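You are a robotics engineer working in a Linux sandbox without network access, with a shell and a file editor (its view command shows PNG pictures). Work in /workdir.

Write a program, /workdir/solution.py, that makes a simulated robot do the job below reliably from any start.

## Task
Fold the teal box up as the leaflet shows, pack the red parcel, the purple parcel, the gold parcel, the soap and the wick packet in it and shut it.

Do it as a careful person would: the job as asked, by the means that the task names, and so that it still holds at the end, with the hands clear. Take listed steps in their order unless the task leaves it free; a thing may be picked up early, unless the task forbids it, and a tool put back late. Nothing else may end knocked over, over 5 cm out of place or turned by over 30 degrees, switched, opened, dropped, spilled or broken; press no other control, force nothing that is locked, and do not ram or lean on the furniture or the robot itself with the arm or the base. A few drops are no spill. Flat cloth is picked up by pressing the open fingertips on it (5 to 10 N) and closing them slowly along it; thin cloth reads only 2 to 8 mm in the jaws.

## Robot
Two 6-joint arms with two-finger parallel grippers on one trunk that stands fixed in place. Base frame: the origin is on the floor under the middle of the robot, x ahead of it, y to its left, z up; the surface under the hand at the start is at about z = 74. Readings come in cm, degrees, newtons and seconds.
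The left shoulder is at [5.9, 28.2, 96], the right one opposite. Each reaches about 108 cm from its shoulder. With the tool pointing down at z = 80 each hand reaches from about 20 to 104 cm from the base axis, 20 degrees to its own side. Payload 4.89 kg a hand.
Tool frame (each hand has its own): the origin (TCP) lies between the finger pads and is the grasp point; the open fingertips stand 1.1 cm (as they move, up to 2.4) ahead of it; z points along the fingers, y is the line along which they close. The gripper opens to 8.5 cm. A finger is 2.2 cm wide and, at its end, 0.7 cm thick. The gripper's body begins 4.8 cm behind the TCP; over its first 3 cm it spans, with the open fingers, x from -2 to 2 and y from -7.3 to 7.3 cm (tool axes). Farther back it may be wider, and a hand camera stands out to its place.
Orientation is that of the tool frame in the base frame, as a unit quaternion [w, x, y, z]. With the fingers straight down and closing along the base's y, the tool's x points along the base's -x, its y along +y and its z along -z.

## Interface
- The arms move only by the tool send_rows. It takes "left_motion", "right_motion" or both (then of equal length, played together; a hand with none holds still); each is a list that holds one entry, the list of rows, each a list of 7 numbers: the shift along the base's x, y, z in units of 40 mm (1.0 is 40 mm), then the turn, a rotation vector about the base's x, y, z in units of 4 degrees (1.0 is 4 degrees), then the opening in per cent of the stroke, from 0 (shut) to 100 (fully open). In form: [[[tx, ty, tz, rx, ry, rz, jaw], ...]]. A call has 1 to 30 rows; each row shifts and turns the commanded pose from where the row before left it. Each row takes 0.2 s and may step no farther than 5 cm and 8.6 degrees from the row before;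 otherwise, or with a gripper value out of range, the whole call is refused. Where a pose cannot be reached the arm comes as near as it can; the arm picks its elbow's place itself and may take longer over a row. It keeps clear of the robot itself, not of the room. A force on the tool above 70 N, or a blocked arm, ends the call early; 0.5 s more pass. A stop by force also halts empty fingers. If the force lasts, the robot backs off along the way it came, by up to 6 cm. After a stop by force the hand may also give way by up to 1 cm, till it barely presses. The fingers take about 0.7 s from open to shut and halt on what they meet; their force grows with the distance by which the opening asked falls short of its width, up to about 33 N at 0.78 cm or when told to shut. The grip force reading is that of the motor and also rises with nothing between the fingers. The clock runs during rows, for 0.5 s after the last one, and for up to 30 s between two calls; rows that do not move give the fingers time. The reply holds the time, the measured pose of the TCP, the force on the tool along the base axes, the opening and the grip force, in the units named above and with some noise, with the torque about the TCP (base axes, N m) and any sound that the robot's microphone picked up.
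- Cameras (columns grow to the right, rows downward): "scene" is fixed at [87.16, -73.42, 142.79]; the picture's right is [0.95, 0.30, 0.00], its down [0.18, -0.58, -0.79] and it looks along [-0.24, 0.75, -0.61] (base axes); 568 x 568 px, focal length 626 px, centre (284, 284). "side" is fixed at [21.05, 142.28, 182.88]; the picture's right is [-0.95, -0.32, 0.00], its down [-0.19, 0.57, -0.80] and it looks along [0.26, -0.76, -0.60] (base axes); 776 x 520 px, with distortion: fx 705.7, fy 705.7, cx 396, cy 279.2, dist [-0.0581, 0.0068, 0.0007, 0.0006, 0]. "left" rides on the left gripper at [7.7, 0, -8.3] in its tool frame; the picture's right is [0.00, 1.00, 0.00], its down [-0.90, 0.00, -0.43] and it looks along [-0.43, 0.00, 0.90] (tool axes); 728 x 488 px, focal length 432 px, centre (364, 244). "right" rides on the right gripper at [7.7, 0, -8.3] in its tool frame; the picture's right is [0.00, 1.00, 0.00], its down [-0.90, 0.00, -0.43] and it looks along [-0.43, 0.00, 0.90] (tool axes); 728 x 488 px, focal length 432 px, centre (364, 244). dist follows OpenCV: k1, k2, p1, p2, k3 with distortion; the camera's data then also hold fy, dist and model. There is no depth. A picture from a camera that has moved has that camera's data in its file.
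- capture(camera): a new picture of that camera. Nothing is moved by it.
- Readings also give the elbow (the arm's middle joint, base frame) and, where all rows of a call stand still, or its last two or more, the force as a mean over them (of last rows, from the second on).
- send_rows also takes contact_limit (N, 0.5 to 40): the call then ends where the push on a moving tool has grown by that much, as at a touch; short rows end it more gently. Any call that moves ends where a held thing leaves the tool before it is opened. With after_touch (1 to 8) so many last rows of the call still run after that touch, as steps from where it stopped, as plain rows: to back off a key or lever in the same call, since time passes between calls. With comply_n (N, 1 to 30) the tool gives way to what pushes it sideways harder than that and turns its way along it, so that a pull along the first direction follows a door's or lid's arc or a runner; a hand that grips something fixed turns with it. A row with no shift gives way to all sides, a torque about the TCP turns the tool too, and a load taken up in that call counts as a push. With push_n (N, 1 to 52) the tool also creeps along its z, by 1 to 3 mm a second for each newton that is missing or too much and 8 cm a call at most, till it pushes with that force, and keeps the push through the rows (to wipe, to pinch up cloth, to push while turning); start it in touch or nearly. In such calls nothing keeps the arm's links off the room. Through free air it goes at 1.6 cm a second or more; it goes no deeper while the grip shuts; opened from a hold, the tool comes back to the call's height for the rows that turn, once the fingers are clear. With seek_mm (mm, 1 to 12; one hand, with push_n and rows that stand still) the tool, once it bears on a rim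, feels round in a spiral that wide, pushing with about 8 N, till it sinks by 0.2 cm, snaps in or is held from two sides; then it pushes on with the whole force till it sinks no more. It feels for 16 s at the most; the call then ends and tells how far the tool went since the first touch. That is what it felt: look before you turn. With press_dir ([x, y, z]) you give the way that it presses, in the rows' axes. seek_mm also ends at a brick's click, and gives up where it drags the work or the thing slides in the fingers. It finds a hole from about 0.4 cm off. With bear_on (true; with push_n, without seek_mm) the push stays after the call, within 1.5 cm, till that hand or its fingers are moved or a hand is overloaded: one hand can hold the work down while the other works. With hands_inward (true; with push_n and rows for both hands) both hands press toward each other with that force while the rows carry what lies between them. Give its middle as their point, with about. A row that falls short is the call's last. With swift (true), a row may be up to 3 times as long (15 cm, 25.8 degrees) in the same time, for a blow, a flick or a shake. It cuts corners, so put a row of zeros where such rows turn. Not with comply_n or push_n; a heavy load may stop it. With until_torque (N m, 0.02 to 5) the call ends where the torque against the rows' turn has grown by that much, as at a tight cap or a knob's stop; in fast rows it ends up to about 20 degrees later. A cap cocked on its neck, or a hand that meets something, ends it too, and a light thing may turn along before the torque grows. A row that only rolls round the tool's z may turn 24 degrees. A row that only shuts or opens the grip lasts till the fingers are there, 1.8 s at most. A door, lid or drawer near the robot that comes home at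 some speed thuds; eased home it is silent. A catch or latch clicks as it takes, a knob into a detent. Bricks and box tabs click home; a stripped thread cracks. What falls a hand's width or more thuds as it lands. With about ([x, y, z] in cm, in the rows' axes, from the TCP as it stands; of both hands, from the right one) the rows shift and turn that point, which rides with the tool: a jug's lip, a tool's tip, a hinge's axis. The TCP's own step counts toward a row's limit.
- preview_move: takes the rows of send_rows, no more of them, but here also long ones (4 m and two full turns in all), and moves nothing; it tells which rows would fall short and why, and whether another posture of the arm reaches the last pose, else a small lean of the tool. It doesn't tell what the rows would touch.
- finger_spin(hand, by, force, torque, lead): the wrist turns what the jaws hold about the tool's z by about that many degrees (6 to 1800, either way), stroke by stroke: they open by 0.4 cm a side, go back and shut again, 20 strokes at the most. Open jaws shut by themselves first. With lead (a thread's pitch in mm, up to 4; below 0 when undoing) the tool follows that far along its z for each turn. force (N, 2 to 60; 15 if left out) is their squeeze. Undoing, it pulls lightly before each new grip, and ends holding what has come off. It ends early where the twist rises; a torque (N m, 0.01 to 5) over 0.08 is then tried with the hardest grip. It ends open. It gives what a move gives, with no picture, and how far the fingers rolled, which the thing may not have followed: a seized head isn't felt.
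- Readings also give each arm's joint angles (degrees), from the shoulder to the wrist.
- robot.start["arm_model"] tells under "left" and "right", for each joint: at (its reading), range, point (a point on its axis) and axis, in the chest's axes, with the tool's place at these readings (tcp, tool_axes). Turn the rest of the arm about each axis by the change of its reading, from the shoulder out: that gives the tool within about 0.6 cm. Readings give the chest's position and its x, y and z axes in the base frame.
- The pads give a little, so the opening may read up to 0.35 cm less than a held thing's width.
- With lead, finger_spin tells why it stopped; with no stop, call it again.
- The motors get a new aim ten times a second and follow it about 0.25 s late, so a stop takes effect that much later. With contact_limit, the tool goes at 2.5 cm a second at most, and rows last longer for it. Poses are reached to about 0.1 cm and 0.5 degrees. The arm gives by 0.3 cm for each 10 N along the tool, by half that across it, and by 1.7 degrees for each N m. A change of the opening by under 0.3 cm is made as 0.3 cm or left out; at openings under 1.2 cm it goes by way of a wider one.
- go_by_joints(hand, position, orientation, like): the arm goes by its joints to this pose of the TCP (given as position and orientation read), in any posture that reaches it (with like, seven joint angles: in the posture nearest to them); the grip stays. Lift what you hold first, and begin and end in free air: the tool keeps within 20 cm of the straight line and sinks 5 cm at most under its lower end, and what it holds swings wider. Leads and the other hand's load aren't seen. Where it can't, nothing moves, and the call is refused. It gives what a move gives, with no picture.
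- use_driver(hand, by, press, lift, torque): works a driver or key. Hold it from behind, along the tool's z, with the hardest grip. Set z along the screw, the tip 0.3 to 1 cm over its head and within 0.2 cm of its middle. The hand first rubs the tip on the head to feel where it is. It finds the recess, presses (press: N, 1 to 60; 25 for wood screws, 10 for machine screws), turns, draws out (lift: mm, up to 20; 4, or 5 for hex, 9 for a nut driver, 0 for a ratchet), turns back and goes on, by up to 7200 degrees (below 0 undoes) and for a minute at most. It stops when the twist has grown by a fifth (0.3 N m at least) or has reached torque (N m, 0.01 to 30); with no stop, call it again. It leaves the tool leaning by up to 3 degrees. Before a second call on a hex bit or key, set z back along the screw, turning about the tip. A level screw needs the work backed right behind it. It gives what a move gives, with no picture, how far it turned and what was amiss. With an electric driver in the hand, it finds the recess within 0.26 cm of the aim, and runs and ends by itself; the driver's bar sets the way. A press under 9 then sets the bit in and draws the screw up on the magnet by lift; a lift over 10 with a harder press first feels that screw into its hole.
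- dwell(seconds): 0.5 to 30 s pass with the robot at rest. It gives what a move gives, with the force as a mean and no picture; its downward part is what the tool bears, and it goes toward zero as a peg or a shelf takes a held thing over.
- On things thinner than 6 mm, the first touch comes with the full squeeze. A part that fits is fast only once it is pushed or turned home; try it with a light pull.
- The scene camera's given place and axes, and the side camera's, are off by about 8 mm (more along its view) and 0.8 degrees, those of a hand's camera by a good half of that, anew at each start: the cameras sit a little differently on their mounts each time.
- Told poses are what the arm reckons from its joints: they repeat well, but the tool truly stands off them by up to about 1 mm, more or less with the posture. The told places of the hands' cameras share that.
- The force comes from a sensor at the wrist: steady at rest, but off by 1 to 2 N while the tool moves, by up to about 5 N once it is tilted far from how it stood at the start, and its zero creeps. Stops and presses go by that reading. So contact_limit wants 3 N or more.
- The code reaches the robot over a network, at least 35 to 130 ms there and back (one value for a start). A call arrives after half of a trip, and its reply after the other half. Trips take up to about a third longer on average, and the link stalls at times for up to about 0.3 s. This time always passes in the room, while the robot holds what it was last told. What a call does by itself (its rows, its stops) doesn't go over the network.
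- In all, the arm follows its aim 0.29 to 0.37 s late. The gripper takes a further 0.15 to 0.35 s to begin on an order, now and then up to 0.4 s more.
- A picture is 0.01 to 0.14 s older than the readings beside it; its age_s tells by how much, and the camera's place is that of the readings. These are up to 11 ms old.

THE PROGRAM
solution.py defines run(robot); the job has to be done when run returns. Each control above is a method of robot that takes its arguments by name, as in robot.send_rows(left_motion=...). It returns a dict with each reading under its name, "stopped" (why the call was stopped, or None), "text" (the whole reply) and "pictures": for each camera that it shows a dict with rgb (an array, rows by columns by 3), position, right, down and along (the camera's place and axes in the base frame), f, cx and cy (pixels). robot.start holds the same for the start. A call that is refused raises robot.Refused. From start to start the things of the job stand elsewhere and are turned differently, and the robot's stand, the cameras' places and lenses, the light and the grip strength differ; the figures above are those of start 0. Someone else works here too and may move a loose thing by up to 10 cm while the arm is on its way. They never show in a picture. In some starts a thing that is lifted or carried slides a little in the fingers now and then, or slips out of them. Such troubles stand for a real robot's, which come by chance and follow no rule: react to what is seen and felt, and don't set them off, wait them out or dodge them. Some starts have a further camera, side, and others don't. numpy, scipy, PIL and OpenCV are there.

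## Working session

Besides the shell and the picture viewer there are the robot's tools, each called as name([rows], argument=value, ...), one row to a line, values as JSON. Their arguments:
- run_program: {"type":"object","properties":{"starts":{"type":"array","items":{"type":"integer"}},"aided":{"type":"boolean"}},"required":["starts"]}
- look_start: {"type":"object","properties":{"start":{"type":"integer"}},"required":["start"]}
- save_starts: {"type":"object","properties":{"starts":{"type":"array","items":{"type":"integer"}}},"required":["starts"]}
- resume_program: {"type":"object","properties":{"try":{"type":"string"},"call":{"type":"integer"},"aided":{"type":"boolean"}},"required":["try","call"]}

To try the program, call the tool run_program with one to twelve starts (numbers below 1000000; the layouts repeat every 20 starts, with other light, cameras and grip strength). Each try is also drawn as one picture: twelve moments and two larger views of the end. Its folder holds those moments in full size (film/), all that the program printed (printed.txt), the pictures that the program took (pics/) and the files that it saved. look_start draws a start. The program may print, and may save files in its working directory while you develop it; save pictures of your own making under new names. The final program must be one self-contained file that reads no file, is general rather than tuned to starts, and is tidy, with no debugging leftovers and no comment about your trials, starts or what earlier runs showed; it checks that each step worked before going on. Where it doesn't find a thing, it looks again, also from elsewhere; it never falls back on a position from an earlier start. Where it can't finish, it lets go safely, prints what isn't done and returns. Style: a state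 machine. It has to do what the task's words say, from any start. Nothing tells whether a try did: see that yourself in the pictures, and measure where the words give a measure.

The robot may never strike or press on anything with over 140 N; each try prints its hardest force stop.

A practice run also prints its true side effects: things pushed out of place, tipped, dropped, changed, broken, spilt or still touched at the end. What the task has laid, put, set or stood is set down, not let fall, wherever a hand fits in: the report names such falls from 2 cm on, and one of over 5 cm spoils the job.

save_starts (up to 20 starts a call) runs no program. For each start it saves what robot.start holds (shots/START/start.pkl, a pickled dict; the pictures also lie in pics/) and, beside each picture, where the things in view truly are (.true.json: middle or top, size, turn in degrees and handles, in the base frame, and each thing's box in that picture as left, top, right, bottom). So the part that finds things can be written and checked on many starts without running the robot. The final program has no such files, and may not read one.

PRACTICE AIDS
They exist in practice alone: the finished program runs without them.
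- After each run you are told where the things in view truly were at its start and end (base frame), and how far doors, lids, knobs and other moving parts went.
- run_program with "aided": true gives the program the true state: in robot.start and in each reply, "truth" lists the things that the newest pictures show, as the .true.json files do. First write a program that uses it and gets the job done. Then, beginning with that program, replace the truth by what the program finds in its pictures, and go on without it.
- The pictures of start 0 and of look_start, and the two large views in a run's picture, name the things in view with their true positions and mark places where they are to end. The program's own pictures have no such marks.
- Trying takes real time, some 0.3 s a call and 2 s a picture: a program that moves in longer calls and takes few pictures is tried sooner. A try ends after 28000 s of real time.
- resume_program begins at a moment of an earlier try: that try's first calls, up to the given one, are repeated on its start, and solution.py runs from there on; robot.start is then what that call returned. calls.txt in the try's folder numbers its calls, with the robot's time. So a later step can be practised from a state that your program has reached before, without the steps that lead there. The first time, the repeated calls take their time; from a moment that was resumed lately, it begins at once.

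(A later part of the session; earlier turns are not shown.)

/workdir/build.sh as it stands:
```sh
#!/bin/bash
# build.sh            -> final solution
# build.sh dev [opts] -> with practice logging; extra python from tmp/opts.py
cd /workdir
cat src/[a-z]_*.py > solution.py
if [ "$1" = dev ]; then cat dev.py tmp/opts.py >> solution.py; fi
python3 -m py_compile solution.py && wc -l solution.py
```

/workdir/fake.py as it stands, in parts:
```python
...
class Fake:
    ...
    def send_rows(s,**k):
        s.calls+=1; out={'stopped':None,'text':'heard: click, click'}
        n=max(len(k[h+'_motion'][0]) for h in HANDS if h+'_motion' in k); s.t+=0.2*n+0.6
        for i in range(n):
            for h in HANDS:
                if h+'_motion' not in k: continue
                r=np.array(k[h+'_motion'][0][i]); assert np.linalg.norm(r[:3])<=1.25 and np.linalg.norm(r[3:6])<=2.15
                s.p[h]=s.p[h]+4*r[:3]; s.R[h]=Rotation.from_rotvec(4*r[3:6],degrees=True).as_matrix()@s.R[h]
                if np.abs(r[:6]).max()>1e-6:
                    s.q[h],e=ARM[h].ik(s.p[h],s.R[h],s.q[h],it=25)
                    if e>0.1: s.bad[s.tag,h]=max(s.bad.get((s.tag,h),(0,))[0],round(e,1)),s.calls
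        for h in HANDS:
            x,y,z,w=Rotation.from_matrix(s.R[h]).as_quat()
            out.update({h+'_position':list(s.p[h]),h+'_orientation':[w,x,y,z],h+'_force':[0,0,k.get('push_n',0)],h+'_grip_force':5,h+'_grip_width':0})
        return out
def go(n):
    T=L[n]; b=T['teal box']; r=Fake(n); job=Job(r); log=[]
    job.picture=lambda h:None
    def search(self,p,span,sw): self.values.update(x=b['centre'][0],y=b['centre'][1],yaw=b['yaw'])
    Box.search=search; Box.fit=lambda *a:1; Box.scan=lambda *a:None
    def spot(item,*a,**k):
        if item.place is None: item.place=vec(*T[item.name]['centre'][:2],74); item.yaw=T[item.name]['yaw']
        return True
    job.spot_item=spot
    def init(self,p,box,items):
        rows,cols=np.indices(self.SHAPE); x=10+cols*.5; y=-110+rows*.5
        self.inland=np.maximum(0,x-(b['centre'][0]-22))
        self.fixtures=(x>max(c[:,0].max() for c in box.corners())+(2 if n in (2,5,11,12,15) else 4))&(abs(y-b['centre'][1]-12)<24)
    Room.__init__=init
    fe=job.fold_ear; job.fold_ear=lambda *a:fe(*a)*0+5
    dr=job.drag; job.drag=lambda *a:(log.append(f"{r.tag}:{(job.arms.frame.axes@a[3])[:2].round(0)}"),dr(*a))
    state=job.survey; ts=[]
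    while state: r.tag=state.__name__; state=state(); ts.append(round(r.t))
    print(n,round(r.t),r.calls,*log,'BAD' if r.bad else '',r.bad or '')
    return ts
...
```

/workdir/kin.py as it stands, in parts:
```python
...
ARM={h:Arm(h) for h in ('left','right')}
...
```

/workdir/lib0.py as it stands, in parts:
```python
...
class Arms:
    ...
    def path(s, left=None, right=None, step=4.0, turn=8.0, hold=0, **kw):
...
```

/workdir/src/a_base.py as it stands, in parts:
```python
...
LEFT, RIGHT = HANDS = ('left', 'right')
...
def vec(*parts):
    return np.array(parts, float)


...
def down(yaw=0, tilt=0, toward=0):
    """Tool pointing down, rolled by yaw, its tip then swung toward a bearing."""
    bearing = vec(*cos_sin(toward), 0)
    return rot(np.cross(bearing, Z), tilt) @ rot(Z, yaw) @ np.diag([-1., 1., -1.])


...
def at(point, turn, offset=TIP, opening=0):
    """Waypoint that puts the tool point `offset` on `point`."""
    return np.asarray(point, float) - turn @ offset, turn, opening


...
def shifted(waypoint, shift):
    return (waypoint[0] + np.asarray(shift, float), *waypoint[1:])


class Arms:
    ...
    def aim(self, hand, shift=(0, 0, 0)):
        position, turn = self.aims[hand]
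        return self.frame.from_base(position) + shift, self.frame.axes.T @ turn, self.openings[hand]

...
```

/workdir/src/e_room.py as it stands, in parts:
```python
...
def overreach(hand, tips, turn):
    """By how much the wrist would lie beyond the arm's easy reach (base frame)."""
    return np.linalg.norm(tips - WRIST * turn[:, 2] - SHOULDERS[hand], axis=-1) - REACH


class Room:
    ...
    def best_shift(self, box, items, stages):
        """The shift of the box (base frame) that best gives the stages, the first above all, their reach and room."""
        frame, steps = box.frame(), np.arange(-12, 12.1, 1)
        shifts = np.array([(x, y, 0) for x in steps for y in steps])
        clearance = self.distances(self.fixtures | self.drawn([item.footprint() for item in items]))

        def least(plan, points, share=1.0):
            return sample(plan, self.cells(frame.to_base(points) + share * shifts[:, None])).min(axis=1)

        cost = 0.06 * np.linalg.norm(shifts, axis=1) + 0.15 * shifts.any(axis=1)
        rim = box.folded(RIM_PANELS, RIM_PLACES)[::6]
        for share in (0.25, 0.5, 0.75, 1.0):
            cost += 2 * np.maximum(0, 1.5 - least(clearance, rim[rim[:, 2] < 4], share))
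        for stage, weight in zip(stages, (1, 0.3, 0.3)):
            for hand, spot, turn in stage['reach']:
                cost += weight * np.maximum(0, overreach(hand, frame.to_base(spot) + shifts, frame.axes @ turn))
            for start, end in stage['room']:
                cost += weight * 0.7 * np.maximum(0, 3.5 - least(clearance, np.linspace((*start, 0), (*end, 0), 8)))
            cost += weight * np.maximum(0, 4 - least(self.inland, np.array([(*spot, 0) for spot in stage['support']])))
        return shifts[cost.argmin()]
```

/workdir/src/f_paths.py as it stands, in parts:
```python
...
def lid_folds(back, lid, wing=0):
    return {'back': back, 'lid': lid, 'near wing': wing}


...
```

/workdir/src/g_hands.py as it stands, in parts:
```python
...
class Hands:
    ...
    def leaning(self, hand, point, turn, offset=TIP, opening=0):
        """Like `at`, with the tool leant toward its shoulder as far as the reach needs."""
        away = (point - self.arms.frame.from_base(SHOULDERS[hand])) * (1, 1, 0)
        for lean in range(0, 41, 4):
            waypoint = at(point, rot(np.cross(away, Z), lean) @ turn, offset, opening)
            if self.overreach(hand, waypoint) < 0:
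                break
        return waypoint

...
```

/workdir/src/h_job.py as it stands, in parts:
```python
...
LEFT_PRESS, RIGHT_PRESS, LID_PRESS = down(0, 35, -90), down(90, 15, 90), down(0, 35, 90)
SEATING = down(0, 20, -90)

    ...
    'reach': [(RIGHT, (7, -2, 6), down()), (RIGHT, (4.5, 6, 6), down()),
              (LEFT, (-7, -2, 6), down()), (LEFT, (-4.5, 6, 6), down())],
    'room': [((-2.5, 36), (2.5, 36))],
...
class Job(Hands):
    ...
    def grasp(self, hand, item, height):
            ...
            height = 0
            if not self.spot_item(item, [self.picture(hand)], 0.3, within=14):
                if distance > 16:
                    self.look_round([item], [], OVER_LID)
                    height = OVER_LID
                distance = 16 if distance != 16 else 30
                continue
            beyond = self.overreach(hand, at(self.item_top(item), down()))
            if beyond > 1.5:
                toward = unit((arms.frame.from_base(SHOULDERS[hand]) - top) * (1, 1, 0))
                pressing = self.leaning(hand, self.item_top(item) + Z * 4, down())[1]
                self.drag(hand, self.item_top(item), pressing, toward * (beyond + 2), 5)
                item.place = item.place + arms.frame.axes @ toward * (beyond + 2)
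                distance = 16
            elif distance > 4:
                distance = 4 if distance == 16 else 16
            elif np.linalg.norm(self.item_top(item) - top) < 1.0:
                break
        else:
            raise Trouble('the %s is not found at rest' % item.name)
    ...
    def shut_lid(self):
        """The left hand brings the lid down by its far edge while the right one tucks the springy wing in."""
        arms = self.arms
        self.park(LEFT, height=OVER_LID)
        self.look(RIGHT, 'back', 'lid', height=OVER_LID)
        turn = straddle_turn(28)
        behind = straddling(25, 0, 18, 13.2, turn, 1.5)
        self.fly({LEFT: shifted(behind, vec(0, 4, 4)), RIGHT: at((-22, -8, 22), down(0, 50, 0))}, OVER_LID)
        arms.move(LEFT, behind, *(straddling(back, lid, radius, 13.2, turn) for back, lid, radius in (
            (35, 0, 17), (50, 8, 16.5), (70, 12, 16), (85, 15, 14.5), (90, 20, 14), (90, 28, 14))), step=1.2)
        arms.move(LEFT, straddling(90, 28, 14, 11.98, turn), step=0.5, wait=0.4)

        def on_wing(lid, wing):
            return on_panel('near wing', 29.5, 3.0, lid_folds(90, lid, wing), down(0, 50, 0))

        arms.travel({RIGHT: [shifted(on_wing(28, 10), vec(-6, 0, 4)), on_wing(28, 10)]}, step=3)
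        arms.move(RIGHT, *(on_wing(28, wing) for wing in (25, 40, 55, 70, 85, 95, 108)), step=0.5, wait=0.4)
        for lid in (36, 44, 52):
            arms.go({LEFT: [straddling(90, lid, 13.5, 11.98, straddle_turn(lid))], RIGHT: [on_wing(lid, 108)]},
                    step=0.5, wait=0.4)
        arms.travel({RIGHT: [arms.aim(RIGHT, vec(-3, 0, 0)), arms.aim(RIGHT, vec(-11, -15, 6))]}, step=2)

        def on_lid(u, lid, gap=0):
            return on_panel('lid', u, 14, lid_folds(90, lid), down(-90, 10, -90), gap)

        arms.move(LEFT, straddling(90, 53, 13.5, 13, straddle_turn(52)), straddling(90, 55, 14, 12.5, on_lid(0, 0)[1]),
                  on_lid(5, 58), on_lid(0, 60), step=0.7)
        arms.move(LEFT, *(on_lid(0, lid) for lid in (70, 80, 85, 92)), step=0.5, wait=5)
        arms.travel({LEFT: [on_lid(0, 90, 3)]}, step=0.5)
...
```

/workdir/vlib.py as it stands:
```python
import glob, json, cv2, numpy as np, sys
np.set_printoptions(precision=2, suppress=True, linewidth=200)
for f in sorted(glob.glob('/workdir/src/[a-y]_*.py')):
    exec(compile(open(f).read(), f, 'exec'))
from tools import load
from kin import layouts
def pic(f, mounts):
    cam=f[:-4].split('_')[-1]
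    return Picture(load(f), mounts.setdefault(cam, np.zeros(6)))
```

```bash
cd /workdir && cat > tmp/dbg.py <<'E'
import sys; sys.path.insert(0,'.')
import fake; from fake import *
old=Fake.send_rows
def sr(s,**k):
    o=old(s,**k)
    if s.tag=='shut_lid': print(s.calls,*[f"{h[0]} {s.p[h].round(0)} {np.degrees(s.q[h]).round(0)}" for h in HANDS if h+'_motion' in k])
    return o
Fake.send_rows=sr
print(np.degrees(ARM['right'].rng).T,np.degrees(ARM['left'].rng).T)
go(7); go(2)
E
python3 tmp/dbg.py
```

```text
[[-170.  -95.    2.  -66. -170. -175.]
 [ 170.  112.  164.  273.  170.  175.]] [[-170.  -95.    2.  -66. -170. -175.]
 [ 170.  112.  164.  273.  170.  175.]]
191 l [ 36.  25. 102.] [  7. -22. 125. 103.  90.  26.]
192 r [ 59. -23. 102.] [   6.   10.   98.  108.   90. -103.]
193 l [55. 25. 88.] [  -2.   12.  122.  138.   76. -103.] r [ 36. -28.  98.] [-34. -78. 164. 122.  52. -41.]
194 l [64. -1. 96.] [ 22.  28.  86. 124.  79. -79.]
195 l [66. -5. 94.] [ 25.  34.  79. 124.  79. -76.]
196 l [65. -6. 94.] [ 25.  33.  81. 124.  79. -75.]
197 r [ 38. -14.  94.] [ 25.   4. 156. 210.  94.   4.]
198 r [ 42. -17.  92.] [ 16.  10. 156. 216.  88.  -2.]
199 l [65. -7. 93.] [ 26.  36.  79. 125.  80. -78.] r [ 43. -18.  90.] [ 12.  15. 157. 222.  85.  -4.]
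200 l [66. -9. 92.] [ 27.  39.  76. 125.  80. -83.] r [ 43. -19.  89.] [  9.  20. 158. 228.  82.  -6.]
201 l [ 67. -10.  90.] [ 28.  41.  73. 125.  80. -90.] r [ 44. -20.  87.] [  6.  27. 159. 235.  80.  -8.]
202 r [ 38. -38.  93.] [-74. -84. 161.  74.  40. -94.]
203 l [ 56. -14.  89.] [ 36.  37.  82. 127.  84. -35.]
204 l [ 57. -16.  81.] [ 37.  45.  80. 133.  84. -34.]
205 l [ 57. -16.  81.] [ 37.  45.  80. 133.  84. -34.]
206 l [ 57. -16.  85.] [ 37.  42.  79. 130.  84. -34.]
207 l [ 36.  25. 102.] [  7. -22. 125. 103.  90.  26.]
208 r [ 59. -23. 102.] [   6.   10.   98.  108.   90. -103.]
7 575 208 fold_sides:[-3.  2.] BAD {('shut_lid', 'right'): (np.float64(12.2), 202)}
203 l [ 55.  16. 102.] [ 14.   8.  99. 107.  90.  24.]
204 r [ 70. -35. 102.] [  -6.   21.   84.  105.   90. -106.]
205 l [74. 13. 88.] [   8.   36.   83.  125.   76. -102.] r [ 46. -36.  98.] [-30. -23. 160. 180.  60. -28.]
206 l [ 78. -13.  96.] [ 26.  59.  31.  99.  78. -84.]
207 l [ 79. -18.  94.] [ 28.  74.   4.  88.  78. -81.]
208 l [ 78. -18.  94.] [ 29.  68.  17.  94.  78. -81.]
209 r [ 51. -23.  94.] [  5.   9. 149. 208.  86.  -3.]
210 r [ 54. -26.  92.] [ -1.  15. 146. 211.  82.  -7.]
211 l [ 78. -20.  93.] [ 29.  77.   2.  87.  78. -84.] r [ 55. -27.  90.] [ -4.  18. 147. 215.  80.  -9.]
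212 l [ 79. -22.  92.] [ 30.  82.   2.  84.  78. -88.] r [ 55. -28.  89.] [ -6.  22. 148. 219.  78. -10.]
213 l [ 80. -23.  90.] [ 31.  86.   2.  82.  78. -95.] r [ 55. -29.  87.] [ -8.  27. 148. 223.  76. -12.]
214 r [ 47. -46.  93.] [-52. -12. 162. 179.  47. -51.]
215 l [ 68. -25.  89.] [ 37.  64.  31. 102.  83. -43.]
216 l [ 69. -27.  81.] [ 38.  71.  27. 106.  83. -42.]
217 l [ 69. -27.  81.] [ 38.  71.  27. 106.  83. -42.]
218 l [ 69. -27.  85.] [ 38.  70.  25. 102.  83. -42.]
219 l [ 55.  16. 102.] [ 14.   8.  99. 107.  90.  24.]
220 r [ 70. -35. 102.] [  -6.   21.   84.  105.   90. -106.]
2 600 220 fold_sides:[-12.  -1.] fold_sides:[-2. -1.] raise_back_wall:[4. 2.] BAD {('shut_lid', 'left'): (np.float64(20.8), 215)}
```

```bash
cd /workdir && python3 - <<'E'
s=open('src/h_job.py').read()
s=s.replace("SEATING = down(0, 20, -90)","SEATING, TUCKING = down(0, 20, -90), down(0, 35, 0)")
s=s.replace("at((-22, -8, 22), down(0, 50, 0))","at((-18, -8, 22), TUCKING)").replace("lid_folds(90, lid, wing), down(0, 50, 0))","lid_folds(90, lid, wing), TUCKING)")
s=s.replace("shifted(on_wing(28, 10), vec(-6, 0, 4))","shifted(on_wing(28, 10), vec(-2.5, 0, 4))")
s=s.replace("arms.aim(RIGHT, vec(-3, 0, 0)), arms.aim(RIGHT, vec(-11, -15, 6))","arms.aim(RIGHT, vec(-3, 0, 0)), arms.aim(RIGHT, vec(-4, -18, 6))")
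s=s.replace("(LEFT, (-7, -2, 6), down()), (LEFT, (-4.5, 6, 6), down())]","(LEFT, (-7, -2, 6), down()), (LEFT, (10.5, -1, 14), down(0, 15, -90))]")
open('src/h_job.py','w').write(s)
s=open('src/e_room.py').read()
s=s.replace("26, 89","26, 90").replace("3.5 - least","3 - least").replace("0.06 * np.linalg.norm(shifts, axis=1) + 0.15 * shifts.any(axis=1)","0.1 * np.linalg.norm(shifts, axis=1) + 0.3 * shifts.any(axis=1)")
open('src/e_room.py','w').write(s)
s=open('src/g_hands.py').read()
s=s.replace("if self.overreach(hand, waypoint) < 0:","if self.overreach(hand, waypoint) < -1:")
open('src/g_hands.py','w').write(s)
s=open('src/h_job.py').read()
s=s.replace("if beyond > 1.5:","if beyond > 0.5:").replace("beyond + 2","beyond + 3")
open('src/h_job.py','w').write(s)
s=open('fake.py').read()
s=s.replace("round(e,1))","round(float(e),1))").replace("                    if e>0.1:","                    s.elbow=max(getattr(s,'elbow',0),np.degrees(s.q[h][2]))\n                    if e>0.1:").replace("r.calls,*log","r.calls,round(r.elbow),*log")
open('fake.py','w').write(s)
E
cat > fakeall.sh <<'E'
cd /workdir; (python3 fake.py 0 1 2 3 4 5 6 7 8 9 > tmp/f1.txt 2>&1 & python3 fake.py 10 11 12 13 14 15 16 17 18 19 > tmp/f2.txt 2>&1; wait); cat tmp/f1.txt tmp/f2.txt
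E
bash fakeall.sh
```

```text
0 572 208 153 fold_sides:[-4. -1.]  
1 567 202 145  
2 600 220 146 fold_sides:[-12.  -1.] fold_sides:[-2. -1.] raise_back_wall:[4. 3.] BAD {('shut_lid', 'left'): (18.0, 215)}
3 571 208 156 fold_sides:[-2.  1.]  
4 573 208 145 fold_sides:[-3.  3.]  
5 579 208 153 fold_sides:[-10.   4.]  
6 577 208 157 fold_sides:[-1.  2.]  
7 574 208 159 fold_sides:[-3.  1.]  
8 565 202 141  
9 565 202 146  
[10, 90, 130, 180, 189, 250, 342, 396, 414, 436, 457, 478, 500, 565]
10 589 214 138 fold_sides:[-6. -3.] pack:[-6. -1.]  
11 575 208 129 fold_sides:[-4. -1.]  
12 573 208 140 fold_sides:[-2. -1.]  
13 564 202 143  
14 567 202 148  
15 589 214 163 fold_back_ears:[-3. -4.] fold_back_ears:[-5. -4.]  
16 574 208 162 fold_sides:[-1.  1.]  
17 566 202 147  
18 567 202 157  
19 561 202 149  
[11, 91, 131, 181, 190, 251, 343, 397, 415, 432, 454, 474, 496, 561]
```

```bash
cd /workdir && echo "MAX_FAIL=1" > tmp/opts.py && ./build.sh dev
```

```text
1271 solution.py
```

run_program(starts=[41,45,40], aided=true)

```text
start 41: the program ran to its end; ended at 131 s after 47 calls; force stops 0; side effects: gift pack is still touched; picture: runs/034_start41/film.png
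truly, at the start (base frame, cm): teal box middle [65.1, -3.3, 74.1], turned 1.0 degrees; red parcel middle [58.5, -38.3, 75.7], turned -74.0 degrees; teal box inside top [65.1, -3.1, 74.3], turned 1.0 degrees; purple parcel middle [76.4, -32.8, 75.7], turned -113.0 degrees; gold parcel middle [68.7, 54.3, 75.7], turned -157.0 degrees; soap middle [87.5, -40.4, 75.5], turned 32.0 degrees; wick packet middle [83.3, 38.5, 75.5], turned 47.0 degrees; teal box left front ear middle [50.8, -16.4, 74.1], turned to 0.0 degrees (shut 90.0, open 0.0); teal box lid flap middle [64.2, 33.1, 74.1], turned to 0.0 degrees (shut 90.0, open 0.0); teal box lid middle [64.5, 21.5, 74.1], turned to 0.0 degrees (shut 90.0, open 0.0); teal box right lid wing middle [78.1, 22.1, 74.1], turned to 0.0 degrees (shut 90.0, open 0.0); teal box wall top middle [65.5, -18.7, 74.1], turned to -0.0 degrees (shut 90.0, open 0.0); teal box inner wall middle [65.5, -21.4, 74.1], turned to 0.0 degrees (shut 90.0, open 0.0); teal box front wall middle [65.4, -15.9, 74.1], turned to -0.0 degrees (shut 90.0, open 0.0); teal box left side middle [50.5, -3.6, 74.1], turned to 0.0 degrees (shut 90.0, open 0.0); teal box back wall middle [64.8, 9.4, 74.1], turned to -0.0 degrees (shut 90.0, open 0.0)
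truly, at the end (base frame, cm): teal box middle [65.3, -3.2, 74.1], turned 1.0 degrees; red parcel middle [58.5, -38.3, 75.7], turned -74.0 degrees; teal box inside top [65.3, -3.0, 74.3], turned 1.0 degrees; purple parcel middle [76.4, -32.8, 75.7], turned -113.0 degrees; gold parcel middle [68.7, 54.3, 75.7], turned -157.0 degrees; soap middle [87.5, -40.4, 75.5], turned 32.0 degrees; wick packet middle [83.3, 38.5, 75.5], turned 47.0 degrees; teal box right front ear middle [75.1, -12.9, 77.0], turned to 87.1 degrees (shut 90.0, open 0.0); teal box back wall middle [65.0, 9.4, 74.1], turned to 0.1 degrees (shut 90.0, open 0.0); teal box left side middle [53.2, -3.5, 76.6], turned to 89.5 degrees (shut 90.0, open 0.0); teal box front wall middle [65.6, -15.8, 74.2], turned to 0.1 degrees (shut 90.0, open 0.0); teal box wall top middle [65.7, -18.6, 74.2], turned to -0.0 degrees (shut 90.0, open 0.0); teal box right side middle [77.8, -2.9, 76.6], turned to 82.7 degrees (shut 90.0, open 0.0); teal box inner wall middle [65.8, -21.4, 74.2], turned to -0.0 degrees (shut 90.0, open 0.0); teal box left back ear middle [51.8, 8.8, 76.6], turned to -22.4 degrees (shut 90.0, open 0.0); teal box right back ear middle [78.1, 9.6, 76.5], turned to -13.1 degrees (shut 90.0, open 0.0)
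truly, parts that move: teal box left front ear turns from 90 (shut) to 0 (open) degrees: 0 at the start, -43.9 to 0 on the way, -22.5 at the end; teal box lid flap turns from 90 (shut) to 0 (open) degrees: 0 at the start, 0 to 0 on the way, 0 at the end; teal box lid turns from 90 (shut) to 0 (open) degrees: 0 at the start, 0 to 0 on the way, 0 at the end; teal box right lid wing turns from 90 (shut) to 0 (open) degrees: 0 at the start, 0 to 0 on the way, 0 at the end; teal box wall top turns from 90 (shut) to 0 (open) degrees: -0 at the start, -0 to -0 on the way, -0 at the end; teal box inner wall turns from 90 (shut) to 0 (open) degrees: 0 at the start, 0 to 0 on the way, -0 at the end; teal box front wall turns from 90 (shut) to 0 (open) degrees: -0 at the start, -0 to 0.1 on the way, 0.1 at the end; teal box left side turns from 90 (shut) to 0 (open) degrees: 0 at the start, 0 to 150.5 on the way, 89.5 at the end
== survey #0 t0
== fold_sides #9 t13
  look#12 r 65.0 -3.2 1.3 q0.99  err[ 0.06 -0.11] -0.3 t0 
  press left [-6.16  1.86 20.41]
  look#18 r 65.1 -3.2 1.3 q1.00 [0. 1.] err[ 0.05 -0.09] -0.3 t0 
  edge -0.02
  edge -0.13
  look#40 r 65.3 -3.3 1.5 q0.72 [91. 95.] err[0.04 0.14] -0.5 t0 fside=87 nside=90 ffear=-13 nfear=-22 fbear=-13 nbear=-22
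== fold_front_ears #40 t107
  ear 1.1
!! #45 the finger missed the far front ear
    fside=83 nside=90 ffear=87 fbear=-13 nbear=-22
Not done, from "fold_front_ears" on: the finger missed the far front ear
END t130 fside=83 nside=90 ffear=87 fbear=-13 nbear=-22
.
.
.
.
.
.
.
.
.
.
.
.

start 45: the program ran to its end; ended at 144 s after 54 calls; force stops 0; side effects: gift pack is still touched; picture: runs/034_start45/film.png
truly, at the start (base frame, cm): teal box middle [71.8, -16.0, 74.1], turned -17.0 degrees; red parcel middle [94.2, -35.3, 75.7], turned 129.0 degrees; teal box inside top [71.8, -15.8, 74.3], turned -17.0 degrees; purple parcel middle [68.1, -43.4, 75.7], turned 116.0 degrees; gold parcel middle [60.4, 33.7, 75.7], turned -146.0 degrees; soap middle [57.0, -52.3, 75.5], turned 128.0 degrees; wick packet middle [87.2, 32.4, 75.5], turned -157.0 degrees; teal box inner wall middle [66.6, -33.4, 74.1], turned to 0.0 degrees (shut 90.0, open 0.0); teal box wall top middle [67.4, -30.8, 74.1], turned to -0.0 degrees (shut 90.0, open 0.0); teal box left lid wing middle [65.9, 11.9, 74.1], turned to 0.0 degrees (shut 90.0, open 0.0); teal box left front ear middle [54.2, -24.0, 74.1], turned to 0.0 degrees (shut 90.0, open 0.0); teal box front wall middle [68.2, -28.1, 74.1], turned to -0.0 degrees (shut 90.0, open 0.0); teal box left back ear middle [61.4, 0.2, 74.1], turned to 0.0 degrees (shut 90.0, open 0.0); teal box right front ear middle [82.2, -32.4, 74.1], turned to 0.0 degrees (shut 90.0, open 0.0); teal box left side middle [57.8, -11.8, 74.1], turned to 0.0 degrees (shut 90.0, open 0.0); teal box lid middle [78.8, 7.7, 74.1], turned to 0.0 degrees (shut 90.0, open 0.0)
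truly, at the end (base frame, cm): teal box middle [63.6, -11.8, 74.1], turned -16.0 degrees; red parcel middle [94.2, -35.3, 75.7], turned 129.0 degrees; teal box inside top [63.6, -11.6, 74.3], turned -16.0 degrees; purple parcel middle [68.1, -43.4, 75.7], turned 116.0 degrees; gold parcel middle [60.4, 33.7, 75.7], turned -146.0 degrees; soap middle [57.0, -52.3, 75.5], turned 128.0 degrees; wick packet middle [87.2, 32.4, 75.5], turned -157.0 degrees; teal box right front ear middle [70.0, -24.0, 76.9], turned to 86.7 degrees (shut 90.0, open 0.0); teal box back wall middle [67.1, 0.4, 74.1], turned to 0.1 degrees (shut 90.0, open 0.0); teal box left side middle [51.9, -8.4, 76.6], turned to 88.8 degrees (shut 90.0, open 0.0); teal box front wall middle [60.1, -23.9, 74.2], turned to 0.0 degrees (shut 90.0, open 0.0); teal box wall top middle [59.4, -26.6, 74.2], turned to 0.0 degrees (shut 90.0, open 0.0); teal box right side middle [75.6, -15.2, 76.6], turned to 82.9 degrees (shut 90.0, open 0.0); teal box inner wall middle [58.6, -29.2, 74.2], turned to -0.0 degrees (shut 90.0, open 0.0); teal box left back ear middle [54.4, 3.8, 76.6], turned to -19.5 degrees (shut 90.0, open 0.0); teal box right back ear middle [79.6, -3.3, 76.5], turned to -13.2 degrees (shut 90.0, open 0.0)
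truly, parts that move: teal box inner wall turns from 90 (shut) to 0 (open) degrees: 0 at the start, 0 to 0 on the way, -0 at the end; teal box wall top turns from 90 (shut) to 0 (open) degrees: -0 at the start, -0 to -0 on the way, 0 at the end; teal box left lid wing turns from 90 (shut) to 0 (open) degrees: 0 at the start, 0 to 0.1 on the way, 0.1 at the end; teal box left front ear turns from 90 (shut) to 0 (open) degrees: 0 at the start, -39.5 to 0 on the way, -19.5 at the end; teal box front wall turns from 90 (shut) to 0 (open) degrees: -0 at the start, -0 to -0 on the way, 0 at the end; teal box left back ear turns from 90 (shut) to 0 (open) degrees: 0 at the start, -39.5 to 0.2 on the way, -19.5 at the end; teal box right front ear turns from 90 (shut) to 0 (open) degrees: 0 at the start, -27.9 to 147.7 on the way, 86.7 at the end; teal box left side turns from 90 (shut) to 0 (open) degrees: 0 at the start, 0 to 149.4 on the way, 88.8 at the end
== survey #0 t0
== fold_sides #9 t13
  look#12 r 71.7 -16.0 -16.6 q0.98  err[0.1  0.02] -0.4 t0 
  press left [-2.48  0.49  6.  ]
  drag left [-10.05   2.21   0.  ]
  look#19 r 63.3 -11.8 -16.0 q1.00  err[0.09 0.02] -0.0 t0 
  press left [-6.85  0.34 19.84]
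  look#25 r 63.4 -11.8 -16.0 q1.00 [1. 1.] err[0.03 0.05] -0.0 t0 
  edge -0.02
  edge -0.05
  look#47 r 63.5 -11.9 -16.0 q0.74 [91. 93.] err[0.09 0.11] -0.0 t0 fside=87 nside=89 ffear=-13 nfear=-20 fbear=-13 nbear=-20
== fold_front_ears #47 t120
  ear 1.0
!! #52 the finger missed the far front ear
    fside=83 nside=89 ffear=87 fbear=-13 nbear=-20
Not done, from "fold_front_ears" on: the finger missed the far front ear
END t144 fside=83 nside=89 ffear=87 fbear=-13 nbear=-20
.
.
.
.
.
.
.
.
.
.
.
.

start 40: the program ran to its end; ended at 143 s after 54 calls; force stops 0; side effects: gift pack is still touched; picture: runs/034_start40/film.png
truly, at the start (base frame, cm): teal box middle [66.7, -0.2, 74.1], turned 29.0 degrees; red parcel middle [48.6, -34.2, 75.7], turned 106.0 degrees; teal box inside top [66.6, -0.1, 74.3], turned 29.0 degrees; purple parcel middle [81.2, -25.4, 75.7], turned 69.0 degrees; gold parcel middle [57.2, 43.7, 75.7], turned 24.0 degrees; soap middle [57.7, -29.7, 75.5], turned -87.0 degrees; wick packet middle [72.4, 37.7, 75.5], turned 23.0 degrees; teal box left front ear middle [60.0, -18.4, 74.1], turned to 0.0 degrees (shut 90.0, open 0.0); teal box right lid wing middle [66.6, 28.3, 74.1], turned to 0.0 degrees (shut 90.0, open 0.0); teal box lid middle [54.8, 21.4, 74.1], turned to 0.0 degrees (shut 90.0, open 0.0); teal box right back ear middle [73.5, 17.8, 74.1], turned to 0.0 degrees (shut 90.0, open 0.0); teal box inner wall middle [75.4, -16.2, 74.1], turned to 0.0 degrees (shut 90.0, open 0.0); teal box lid flap middle [49.2, 31.7, 74.1], turned to 0.0 degrees (shut 90.0, open 0.0); teal box wall top middle [74.1, -13.8, 74.1], turned to -0.0 degrees (shut 90.0, open 0.0); teal box front wall middle [72.8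, -11.3, 74.1], turned to -0.0 degrees (shut 90.0, open 0.0); teal box left side middle [53.9, -7.3, 74.1], turned to 0.0 degrees (shut 90.0, open 0.0)
truly, at the end (base frame, cm): teal box middle [62.8, -1.2, 74.1], turned 28.0 degrees; red parcel middle [48.6, -34.2, 75.7], turned 106.0 degrees; teal box inside top [62.7, -1.1, 74.3], turned 28.0 degrees; purple parcel middle [81.2, -25.4, 75.7], turned 69.0 degrees; gold parcel middle [57.2, 43.7, 75.7], turned 24.0 degrees; soap middle [57.7, -29.7, 75.5], turned -87.0 degrees; wick packet middle [72.4, 37.7, 75.5], turned 23.0 degrees; teal box right front ear middle [75.9, -5.5, 76.9], turned to 87.0 degrees (shut 90.0, open 0.0); teal box back wall middle [56.8, 9.9, 74.1], turned to 0.1 degrees (shut 90.0, open 0.0); teal box left side middle [52.1, -7.0, 76.6], turned to 90.2 degrees (shut 90.0, open 0.0); teal box front wall middle [68.8, -12.4, 74.2], turned to 0.0 degrees (shut 90.0, open 0.0); teal box wall top middle [70.1, -14.8, 74.2], turned to 0.0 degrees (shut 90.0, open 0.0); teal box right side middle [73.7, 4.7, 76.6], turned to 83.4 degrees (shut 90.0, open 0.0); teal box inner wall middle [71.4, -17.2, 74.2], turned to -0.0 degrees (shut 90.0, open 0.0); teal box right back ear middle [68.3, 16.0, 76.5], turned to -13.2 degrees (shut 90.0, open 0.0); teal box left back ear middle [45.2, 3.3, 76.6], turned to -25.0 degrees (shut 90.0, open 0.0)
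truly, parts that move: teal box left front ear turns from 90 (shut) to 0 (open) degrees: 0 at the start, -47.9 to 0 on the way, -25 at the end; teal box right lid wing turns from 90 (shut) to 0 (open) degrees: 0 at the start, 0 to 0 on the way, 0 at the end; teal box lid turns from 90 (shut) to 0 (open) degrees: 0 at the start, 0 to 0 on the way, -0 at the end; teal box right back ear turns from 90 (shut) to 0 (open) degrees: 0 at the start, -27.9 to 0.1 on the way, -13.2 at the end; teal box inner wall turns from 90 (shut) to 0 (open) degrees: 0 at the start, 0 to 0 on the way, -0 at the end; teal box lid flap turns from 90 (shut) to 0 (open) degrees: 0 at the start, 0 to 0 on the way, 0 at the end; teal box wall top turns from 90 (shut) to 0 (open) degrees: -0 at the start, -0 to -0 on the way, 0 at the end; teal box front wall turns from 90 (shut) to 0 (open) degrees: -0 at the start, -0 to 0.1 on the way, 0 at the end
== survey #0 t0
== fold_sides #9 t14
  look#12 r 66.7 -0.3 28.7 q0.99  err[0.05 0.07] 0.3 t0 
  press left [-1.61  1.49  7.4 ]
  drag left [-3.99  1.04  0.  ]
  look#19 r 62.7 -1.4 28.4 q0.99  err[0.07 0.05] -0.4 t0 
  press left [-3.12  3.28 21.44]
  look#25 r 62.7 -1.4 28.4 q1.00 [1. 1.] err[0.05 0.07] -0.4 t0 
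  edge -0.06
  edge 0.02
  look#47 r 62.8 -1.3 28.3 q0.79 [91. 94.] err[0.02 0.07] -0.3 t0 fside=87 nside=90 ffear=-13 nfear=-25 fbear=-13 nbear=-25
== fold_front_ears #47 t119
  ear 0.8
!! #52 the finger missed the far front ear
    fside=83 nside=90 ffear=87 fbear=-13 nbear=-25
Not done, from "fold_front_ears" on: the finger missed the far front ear
END t143 fside=83 nside=90 ffear=87 fbear=-13 nbear=-25
.
.
.
.
.
.
.
.
.
.
.
.
```

```bash
cd /workdir && ls && wc -l src/*.py dev.py && cat build.sh && cat src/a_base.py src/b_blank.py
```

```text
__pycache__
build.sh
dev.py
fake.py
fakeall.sh
kin.py
lib0.py
lib1.py
mk.sh
pics
runs
shots
solution.py
src
start0
tmp
tools.py
vlib.py
  192 src/a_base.py
   65 src/b_blank.py
  190 src/c_vision.py
   77 src/d_items.py
   65 src/e_room.py
   65 src/f_paths.py
  169 src/g_hands.py
  348 src/h_job.py
   14 src/z_run.py
   85 dev.py
 1270 total
#!/bin/bash
# build.sh            -> final solution
# build.sh dev [opts] -> with practice logging; extra python from tmp/opts.py
cd /workdir
cat src/[a-z]_*.py > solution.py
if [ "$1" = dev ]; then cat dev.py tmp/opts.py >> solution.py; fi
python3 -m py_compile solution.py && wc -l solution.py
"""Fold the teal mailer box, pack five things in it and shut it.

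Lengths are in cm, angles in degrees, forces in N.  Moves are written in the
box frame: its origin is on the table under the middle of the box floor, u runs
along the front wall away from the robot, v runs toward the lid and z is up.
"""
import math
import re

import cv2
import numpy as np
from scipy.optimize import least_squares
from scipy.spatial.transform import Rotation

LEFT, RIGHT = HANDS = ('left', 'right')
X, Y, Z = np.eye(3)
TABLE = 74.0


class Trouble(Exception):
    """A step did not do what it should."""


# --------------------------------------------------------------------- geometry

def vec(*parts):
    return np.array(parts, float)


def unit(v):
    return np.asarray(v, float) / np.linalg.norm(v)


def cos_sin(angle):
    return math.cos(math.radians(angle)), math.sin(math.radians(angle))


def rot(axis, angle):
    return Rotation.from_rotvec(unit(axis) * math.radians(angle)).as_matrix()


def wrap(angle, period=360):
    return (angle + period / 2) % period - period / 2


def down(yaw=0, tilt=0, toward=0):
    """Tool pointing down, rolled by yaw, its tip then swung toward a bearing."""
    bearing = vec(*cos_sin(toward), 0)
    return rot(np.cross(bearing, Z), tilt) @ rot(Z, yaw) @ np.diag([-1., 1., -1.])


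class Frame:
    """An upright frame, given by its origin and yaw in the base frame."""

    def __init__(self, origin, yaw):
        self.origin, self.yaw, self.axes = np.array(origin, float), yaw, rot(Z, yaw)

    def to_base(self, points):
        return self.origin + np.asarray(points, float) @ self.axes.T

    def from_base(self, points):
        return (np.asarray(points, float) - self.origin) @ self.axes


# ------------------------------------------------------------------ the gripper

STROKE = 8.5
TIP = vec(0, 0, 2.36)
SHUT_FINGERS = np.array([[x, y * half, z] for x in (-1.1, 1.1) for y in (-1, 1)
                         for half, z in ((0.7, 2.36), (1.5, 1.46))])


def tip_length(opening):
    """How far the fingertips stand ahead of the TCP."""
    return float(np.interp(opening, [0, 2, 4, 6, 8.5], [2.36, 2.33, 2.15, 1.85, 1.15]))


def fingertip(opening, side):
    """Corners of one open fingertip in the tool frame."""
    return np.array([[x, side * (opening / 2 + y), tip_length(opening)]
                     for x in (-1.1, 1.1) for y in (0, 0.7)])


def at(point, turn, offset=TIP, opening=0):
    """Waypoint that puts the tool point `offset` on `point`."""
    return np.asarray(point, float) - turn @ offset, turn, opening


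def touching(point, normal, turn, gap=0):
    """Waypoint that rests the shut fingers on a plane, centred on `point`."""
    depth = np.max(-((SHUT_FINGERS - TIP) @ turn.T) @ normal)
    return at(point + normal * (depth + gap), turn)


def shifted(waypoint, shift):
    return (waypoint[0] + np.asarray(shift, float), *waypoint[1:])


class Arms:
    """Turns waypoints (position, turn, opening) in the box frame into rows."""

    GIVE = 0.034

    def __init__(self, robot):
        self.robot, self.reading = robot, robot.start
        self.frame = Frame((0, 0, 0), 0)
        self.aims, self.openings, self.clicks = {}, {}, 0
        for hand in HANDS:
            self.settle(hand)
            width = min(STROKE, self.reading[hand + '_grip_width'])
            self.openings[hand] = width if width > 0.3 else 0

    def measured(self, hand):
        w, x, y, z = self.reading[hand + '_orientation']
        return (np.array(self.reading[hand + '_position'], float),
                Rotation.from_quat([x, y, z, w]).as_matrix())

    def settle(self, hand):
        """Take the measured pose as the one that the next rows start from."""
        self.aims[hand] = self.measured(hand)

    def position(self, hand):
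        return self.frame.from_base(self.measured(hand)[0])

    def turn(self, hand):
        return self.frame.axes.T @ self.measured(hand)[1]

    def aim(self, hand, shift=(0, 0, 0)):
        position, turn = self.aims[hand]
        return self.frame.from_base(position) + shift, self.frame.axes.T @ turn, self.openings[hand]

    def force(self, hand):
        force = self.reading.get(hand + '_mean force') or self.reading[hand + '_force']
        return self.frame.axes.T @ np.array(force, float)

    def steps(self, hand, waypoints, step, swing):
        (position, turn), poses = self.aims[hand], []
        for goal, goal_turn, opening in waypoints:
            goal, goal_turn = self.frame.to_base(goal), self.frame.axes @ goal_turn
            shift, twist = goal - position, Rotation.from_matrix(goal_turn @ turn.T).as_rotvec()
            count = math.ceil(max(1, np.linalg.norm(shift) / step, np.degrees(np.linalg.norm(twist)) / swing))
            poses += [(position + shift * k, Rotation.from_rotvec(twist * k).as_matrix() @ turn, opening)
                      for k in np.arange(1, count + 1) / count]
            position, turn = goal, goal_turn
        return poses

    def rows(self, hand, poses):
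        rows = []
        for position, turn, opening in poses:
            last_position, last_turn = self.aims[hand]
            twist = Rotation.from_matrix(turn @ last_turn.T).as_rotvec(degrees=True)
            jaw = np.clip(100 * opening / STROKE, 0, 100)
            rows.append([float(value) for value in (*(position - last_position) / 4, *twist / 4, jaw)])
            self.aims[hand], self.openings[hand] = (position, turn), opening
        return rows

    def go(self, paths, step=4.5, swing=8.0, wait=0.0, carrying=False, **options):
        """Play the paths {hand: waypoints} together; tell whether a touch or a slip ended them."""
        poses = {hand: self.steps(hand, path, step, swing) for hand, path in paths.items()}
        count = max(map(len, poses.values())) + round(wait / 0.2)
        poses = {hand: path + path[-1:] * (count - len(path)) for hand, path in poses.items()}
        done = 0
        while done < count:
            motions = {hand + '_motion': [self.rows(hand, path[done:done + 30])] for hand, path in poses.items()}
            self.reading = self.robot.send_rows(**motions, **options)
            stop, text = self.reading['stopped'], self.reading['text']
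            self.clicks += sum(line.count('click') for line in text.split('\n') if line.startswith('heard'))
            if stop or 'out of reach' in text or 'push_n' in options:
                for hand in paths:
                    self.settle(hand)
            if not stop:
                if 'out of reach' in text:
                    raise Trouble('a pose is out of reach')
                done += 30
            elif 'held thing' in stop and not carrying:
                row = re.search(r'row (\d+)', stop)
                done += max(1, int(row.group(1)) - 1) if row else 30
            elif 'held thing' in stop or 'as was asked' in stop:
                return True
            else:
                raise Trouble(stop)
        return False

    def move(self, hand, *waypoints, **options):
        return self.go({hand: waypoints}, **options)

    def travel(self, paths, **options):
        """Move through free air and come to rest."""
        stopped = self.go(paths, wait=0.4, **options)
        for hand in paths:
            self.settle(hand)
        return stopped


# -------------------------------------------------------------------- the blank

CARD = 0.28
SIDES = {'far': 1, 'near': -1}


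class Panel:
    """A stiff part of the blank, as it lies flat: it leaves its hinge along `out`."""

    def __init__(self, parent, out, hinge, outline):
        self.parent, self.outline = parent, np.array(outline, float)
        self.out = vec(*out, 0)
        self.hinge = self.out * hinge + Z * CARD / 2
        self.length = max(self.outline @ out) - hinge

    def point(self, along, radius):
        """A point of the outer face: its u or v along the hinge, and its distance from the hinge."""
        return self.hinge * (1, 1, 0) + self.out * radius + np.abs(np.cross(self.out, Z)) * along


def both_halves(half):
    return half + [(-u, v) for u, v in reversed(half)]


def blank_panels():
    panels = {
        'floor': Panel(None, (0, 1), 0, both_halves([(12.2, -10.15), (12.2, 10.16)])),
        'front': Panel('floor', (0, -1), 10.15, both_halves([(12.3, -10.15), (12.3, -15.05)])),
        'top': Panel('front', (0, -1), 15.05, both_halves([(11.9, -15.05), (11.9, -15.76)])),
        'inner': Panel('top', (0, -1), 15.76, both_halves(
            [(11.9, -15.76), (11.6, -20.47), (8.5, -20.47), (8.3, -20.82), (5.3, -20.82), (5.1, -20.47)])),
        'back': Panel('floor', (0, 1), 10.16, both_halves([(12.15, 10.16), (12.15, 15.04)])),
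        'lid': Panel('back', (0, 1), 15.04, both_halves([(11.84, 15.04), (11.84, 34.3)])),
        'flap': Panel('lid', (0, 1), 34.3, both_halves([(11.3, 34.3), (10.2, 38.42)])),
    }
    for name, sign in SIDES.items():
        def half(*outline):
            return [(sign * u, v) for u, v in outline]
        side = name + ' side'
        panels[side] = Panel('floor', (sign, 0), 12.2,
                             half((12.2, -9.75), (17.05, -9.75), (17.05, 9.75), (12.2, 9.75)))
        panels[name + ' front ear'] = Panel(side, (0, -1), 9.75, half(
            (12.45, -9.75), (16.9, -9.75), (16.9, -14.1), (15.85, -15.85), (12.45, -15.85)))
        panels[name + ' back ear'] = Panel(side, (0, 1), 9.75, half(
            (12.45, 9.75), (16.9, 9.75), (16.9, 13.7), (15.9, 15.45), (12.45, 15.45)))
        panels[name + ' wing'] = Panel('lid', (sign, 0), 11.84, half(
            (11.84, 15.7), (13.0, 15.95), (14.0, 16.9), (15.0, 18.3), (15.9, 20.2), (15.9, 32.05), (11.84, 33.65)))
    return panels


PANELS = blank_panels()


def panel_poses(folds):
    """Turn and shift of each panel for the fold angles {panel: angle}."""
    poses = {None: (np.eye(3), np.zeros(3))}
    for name, panel in PANELS.items():
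        turn, shift = poses[panel.parent]
        if folds.get(name):
            fold = rot(np.cross(panel.out, Z), folds[name])
            turn, shift = turn @ fold, shift + turn @ (panel.hinge - fold @ panel.hinge)
        poses[name] = turn, shift
    return poses
```

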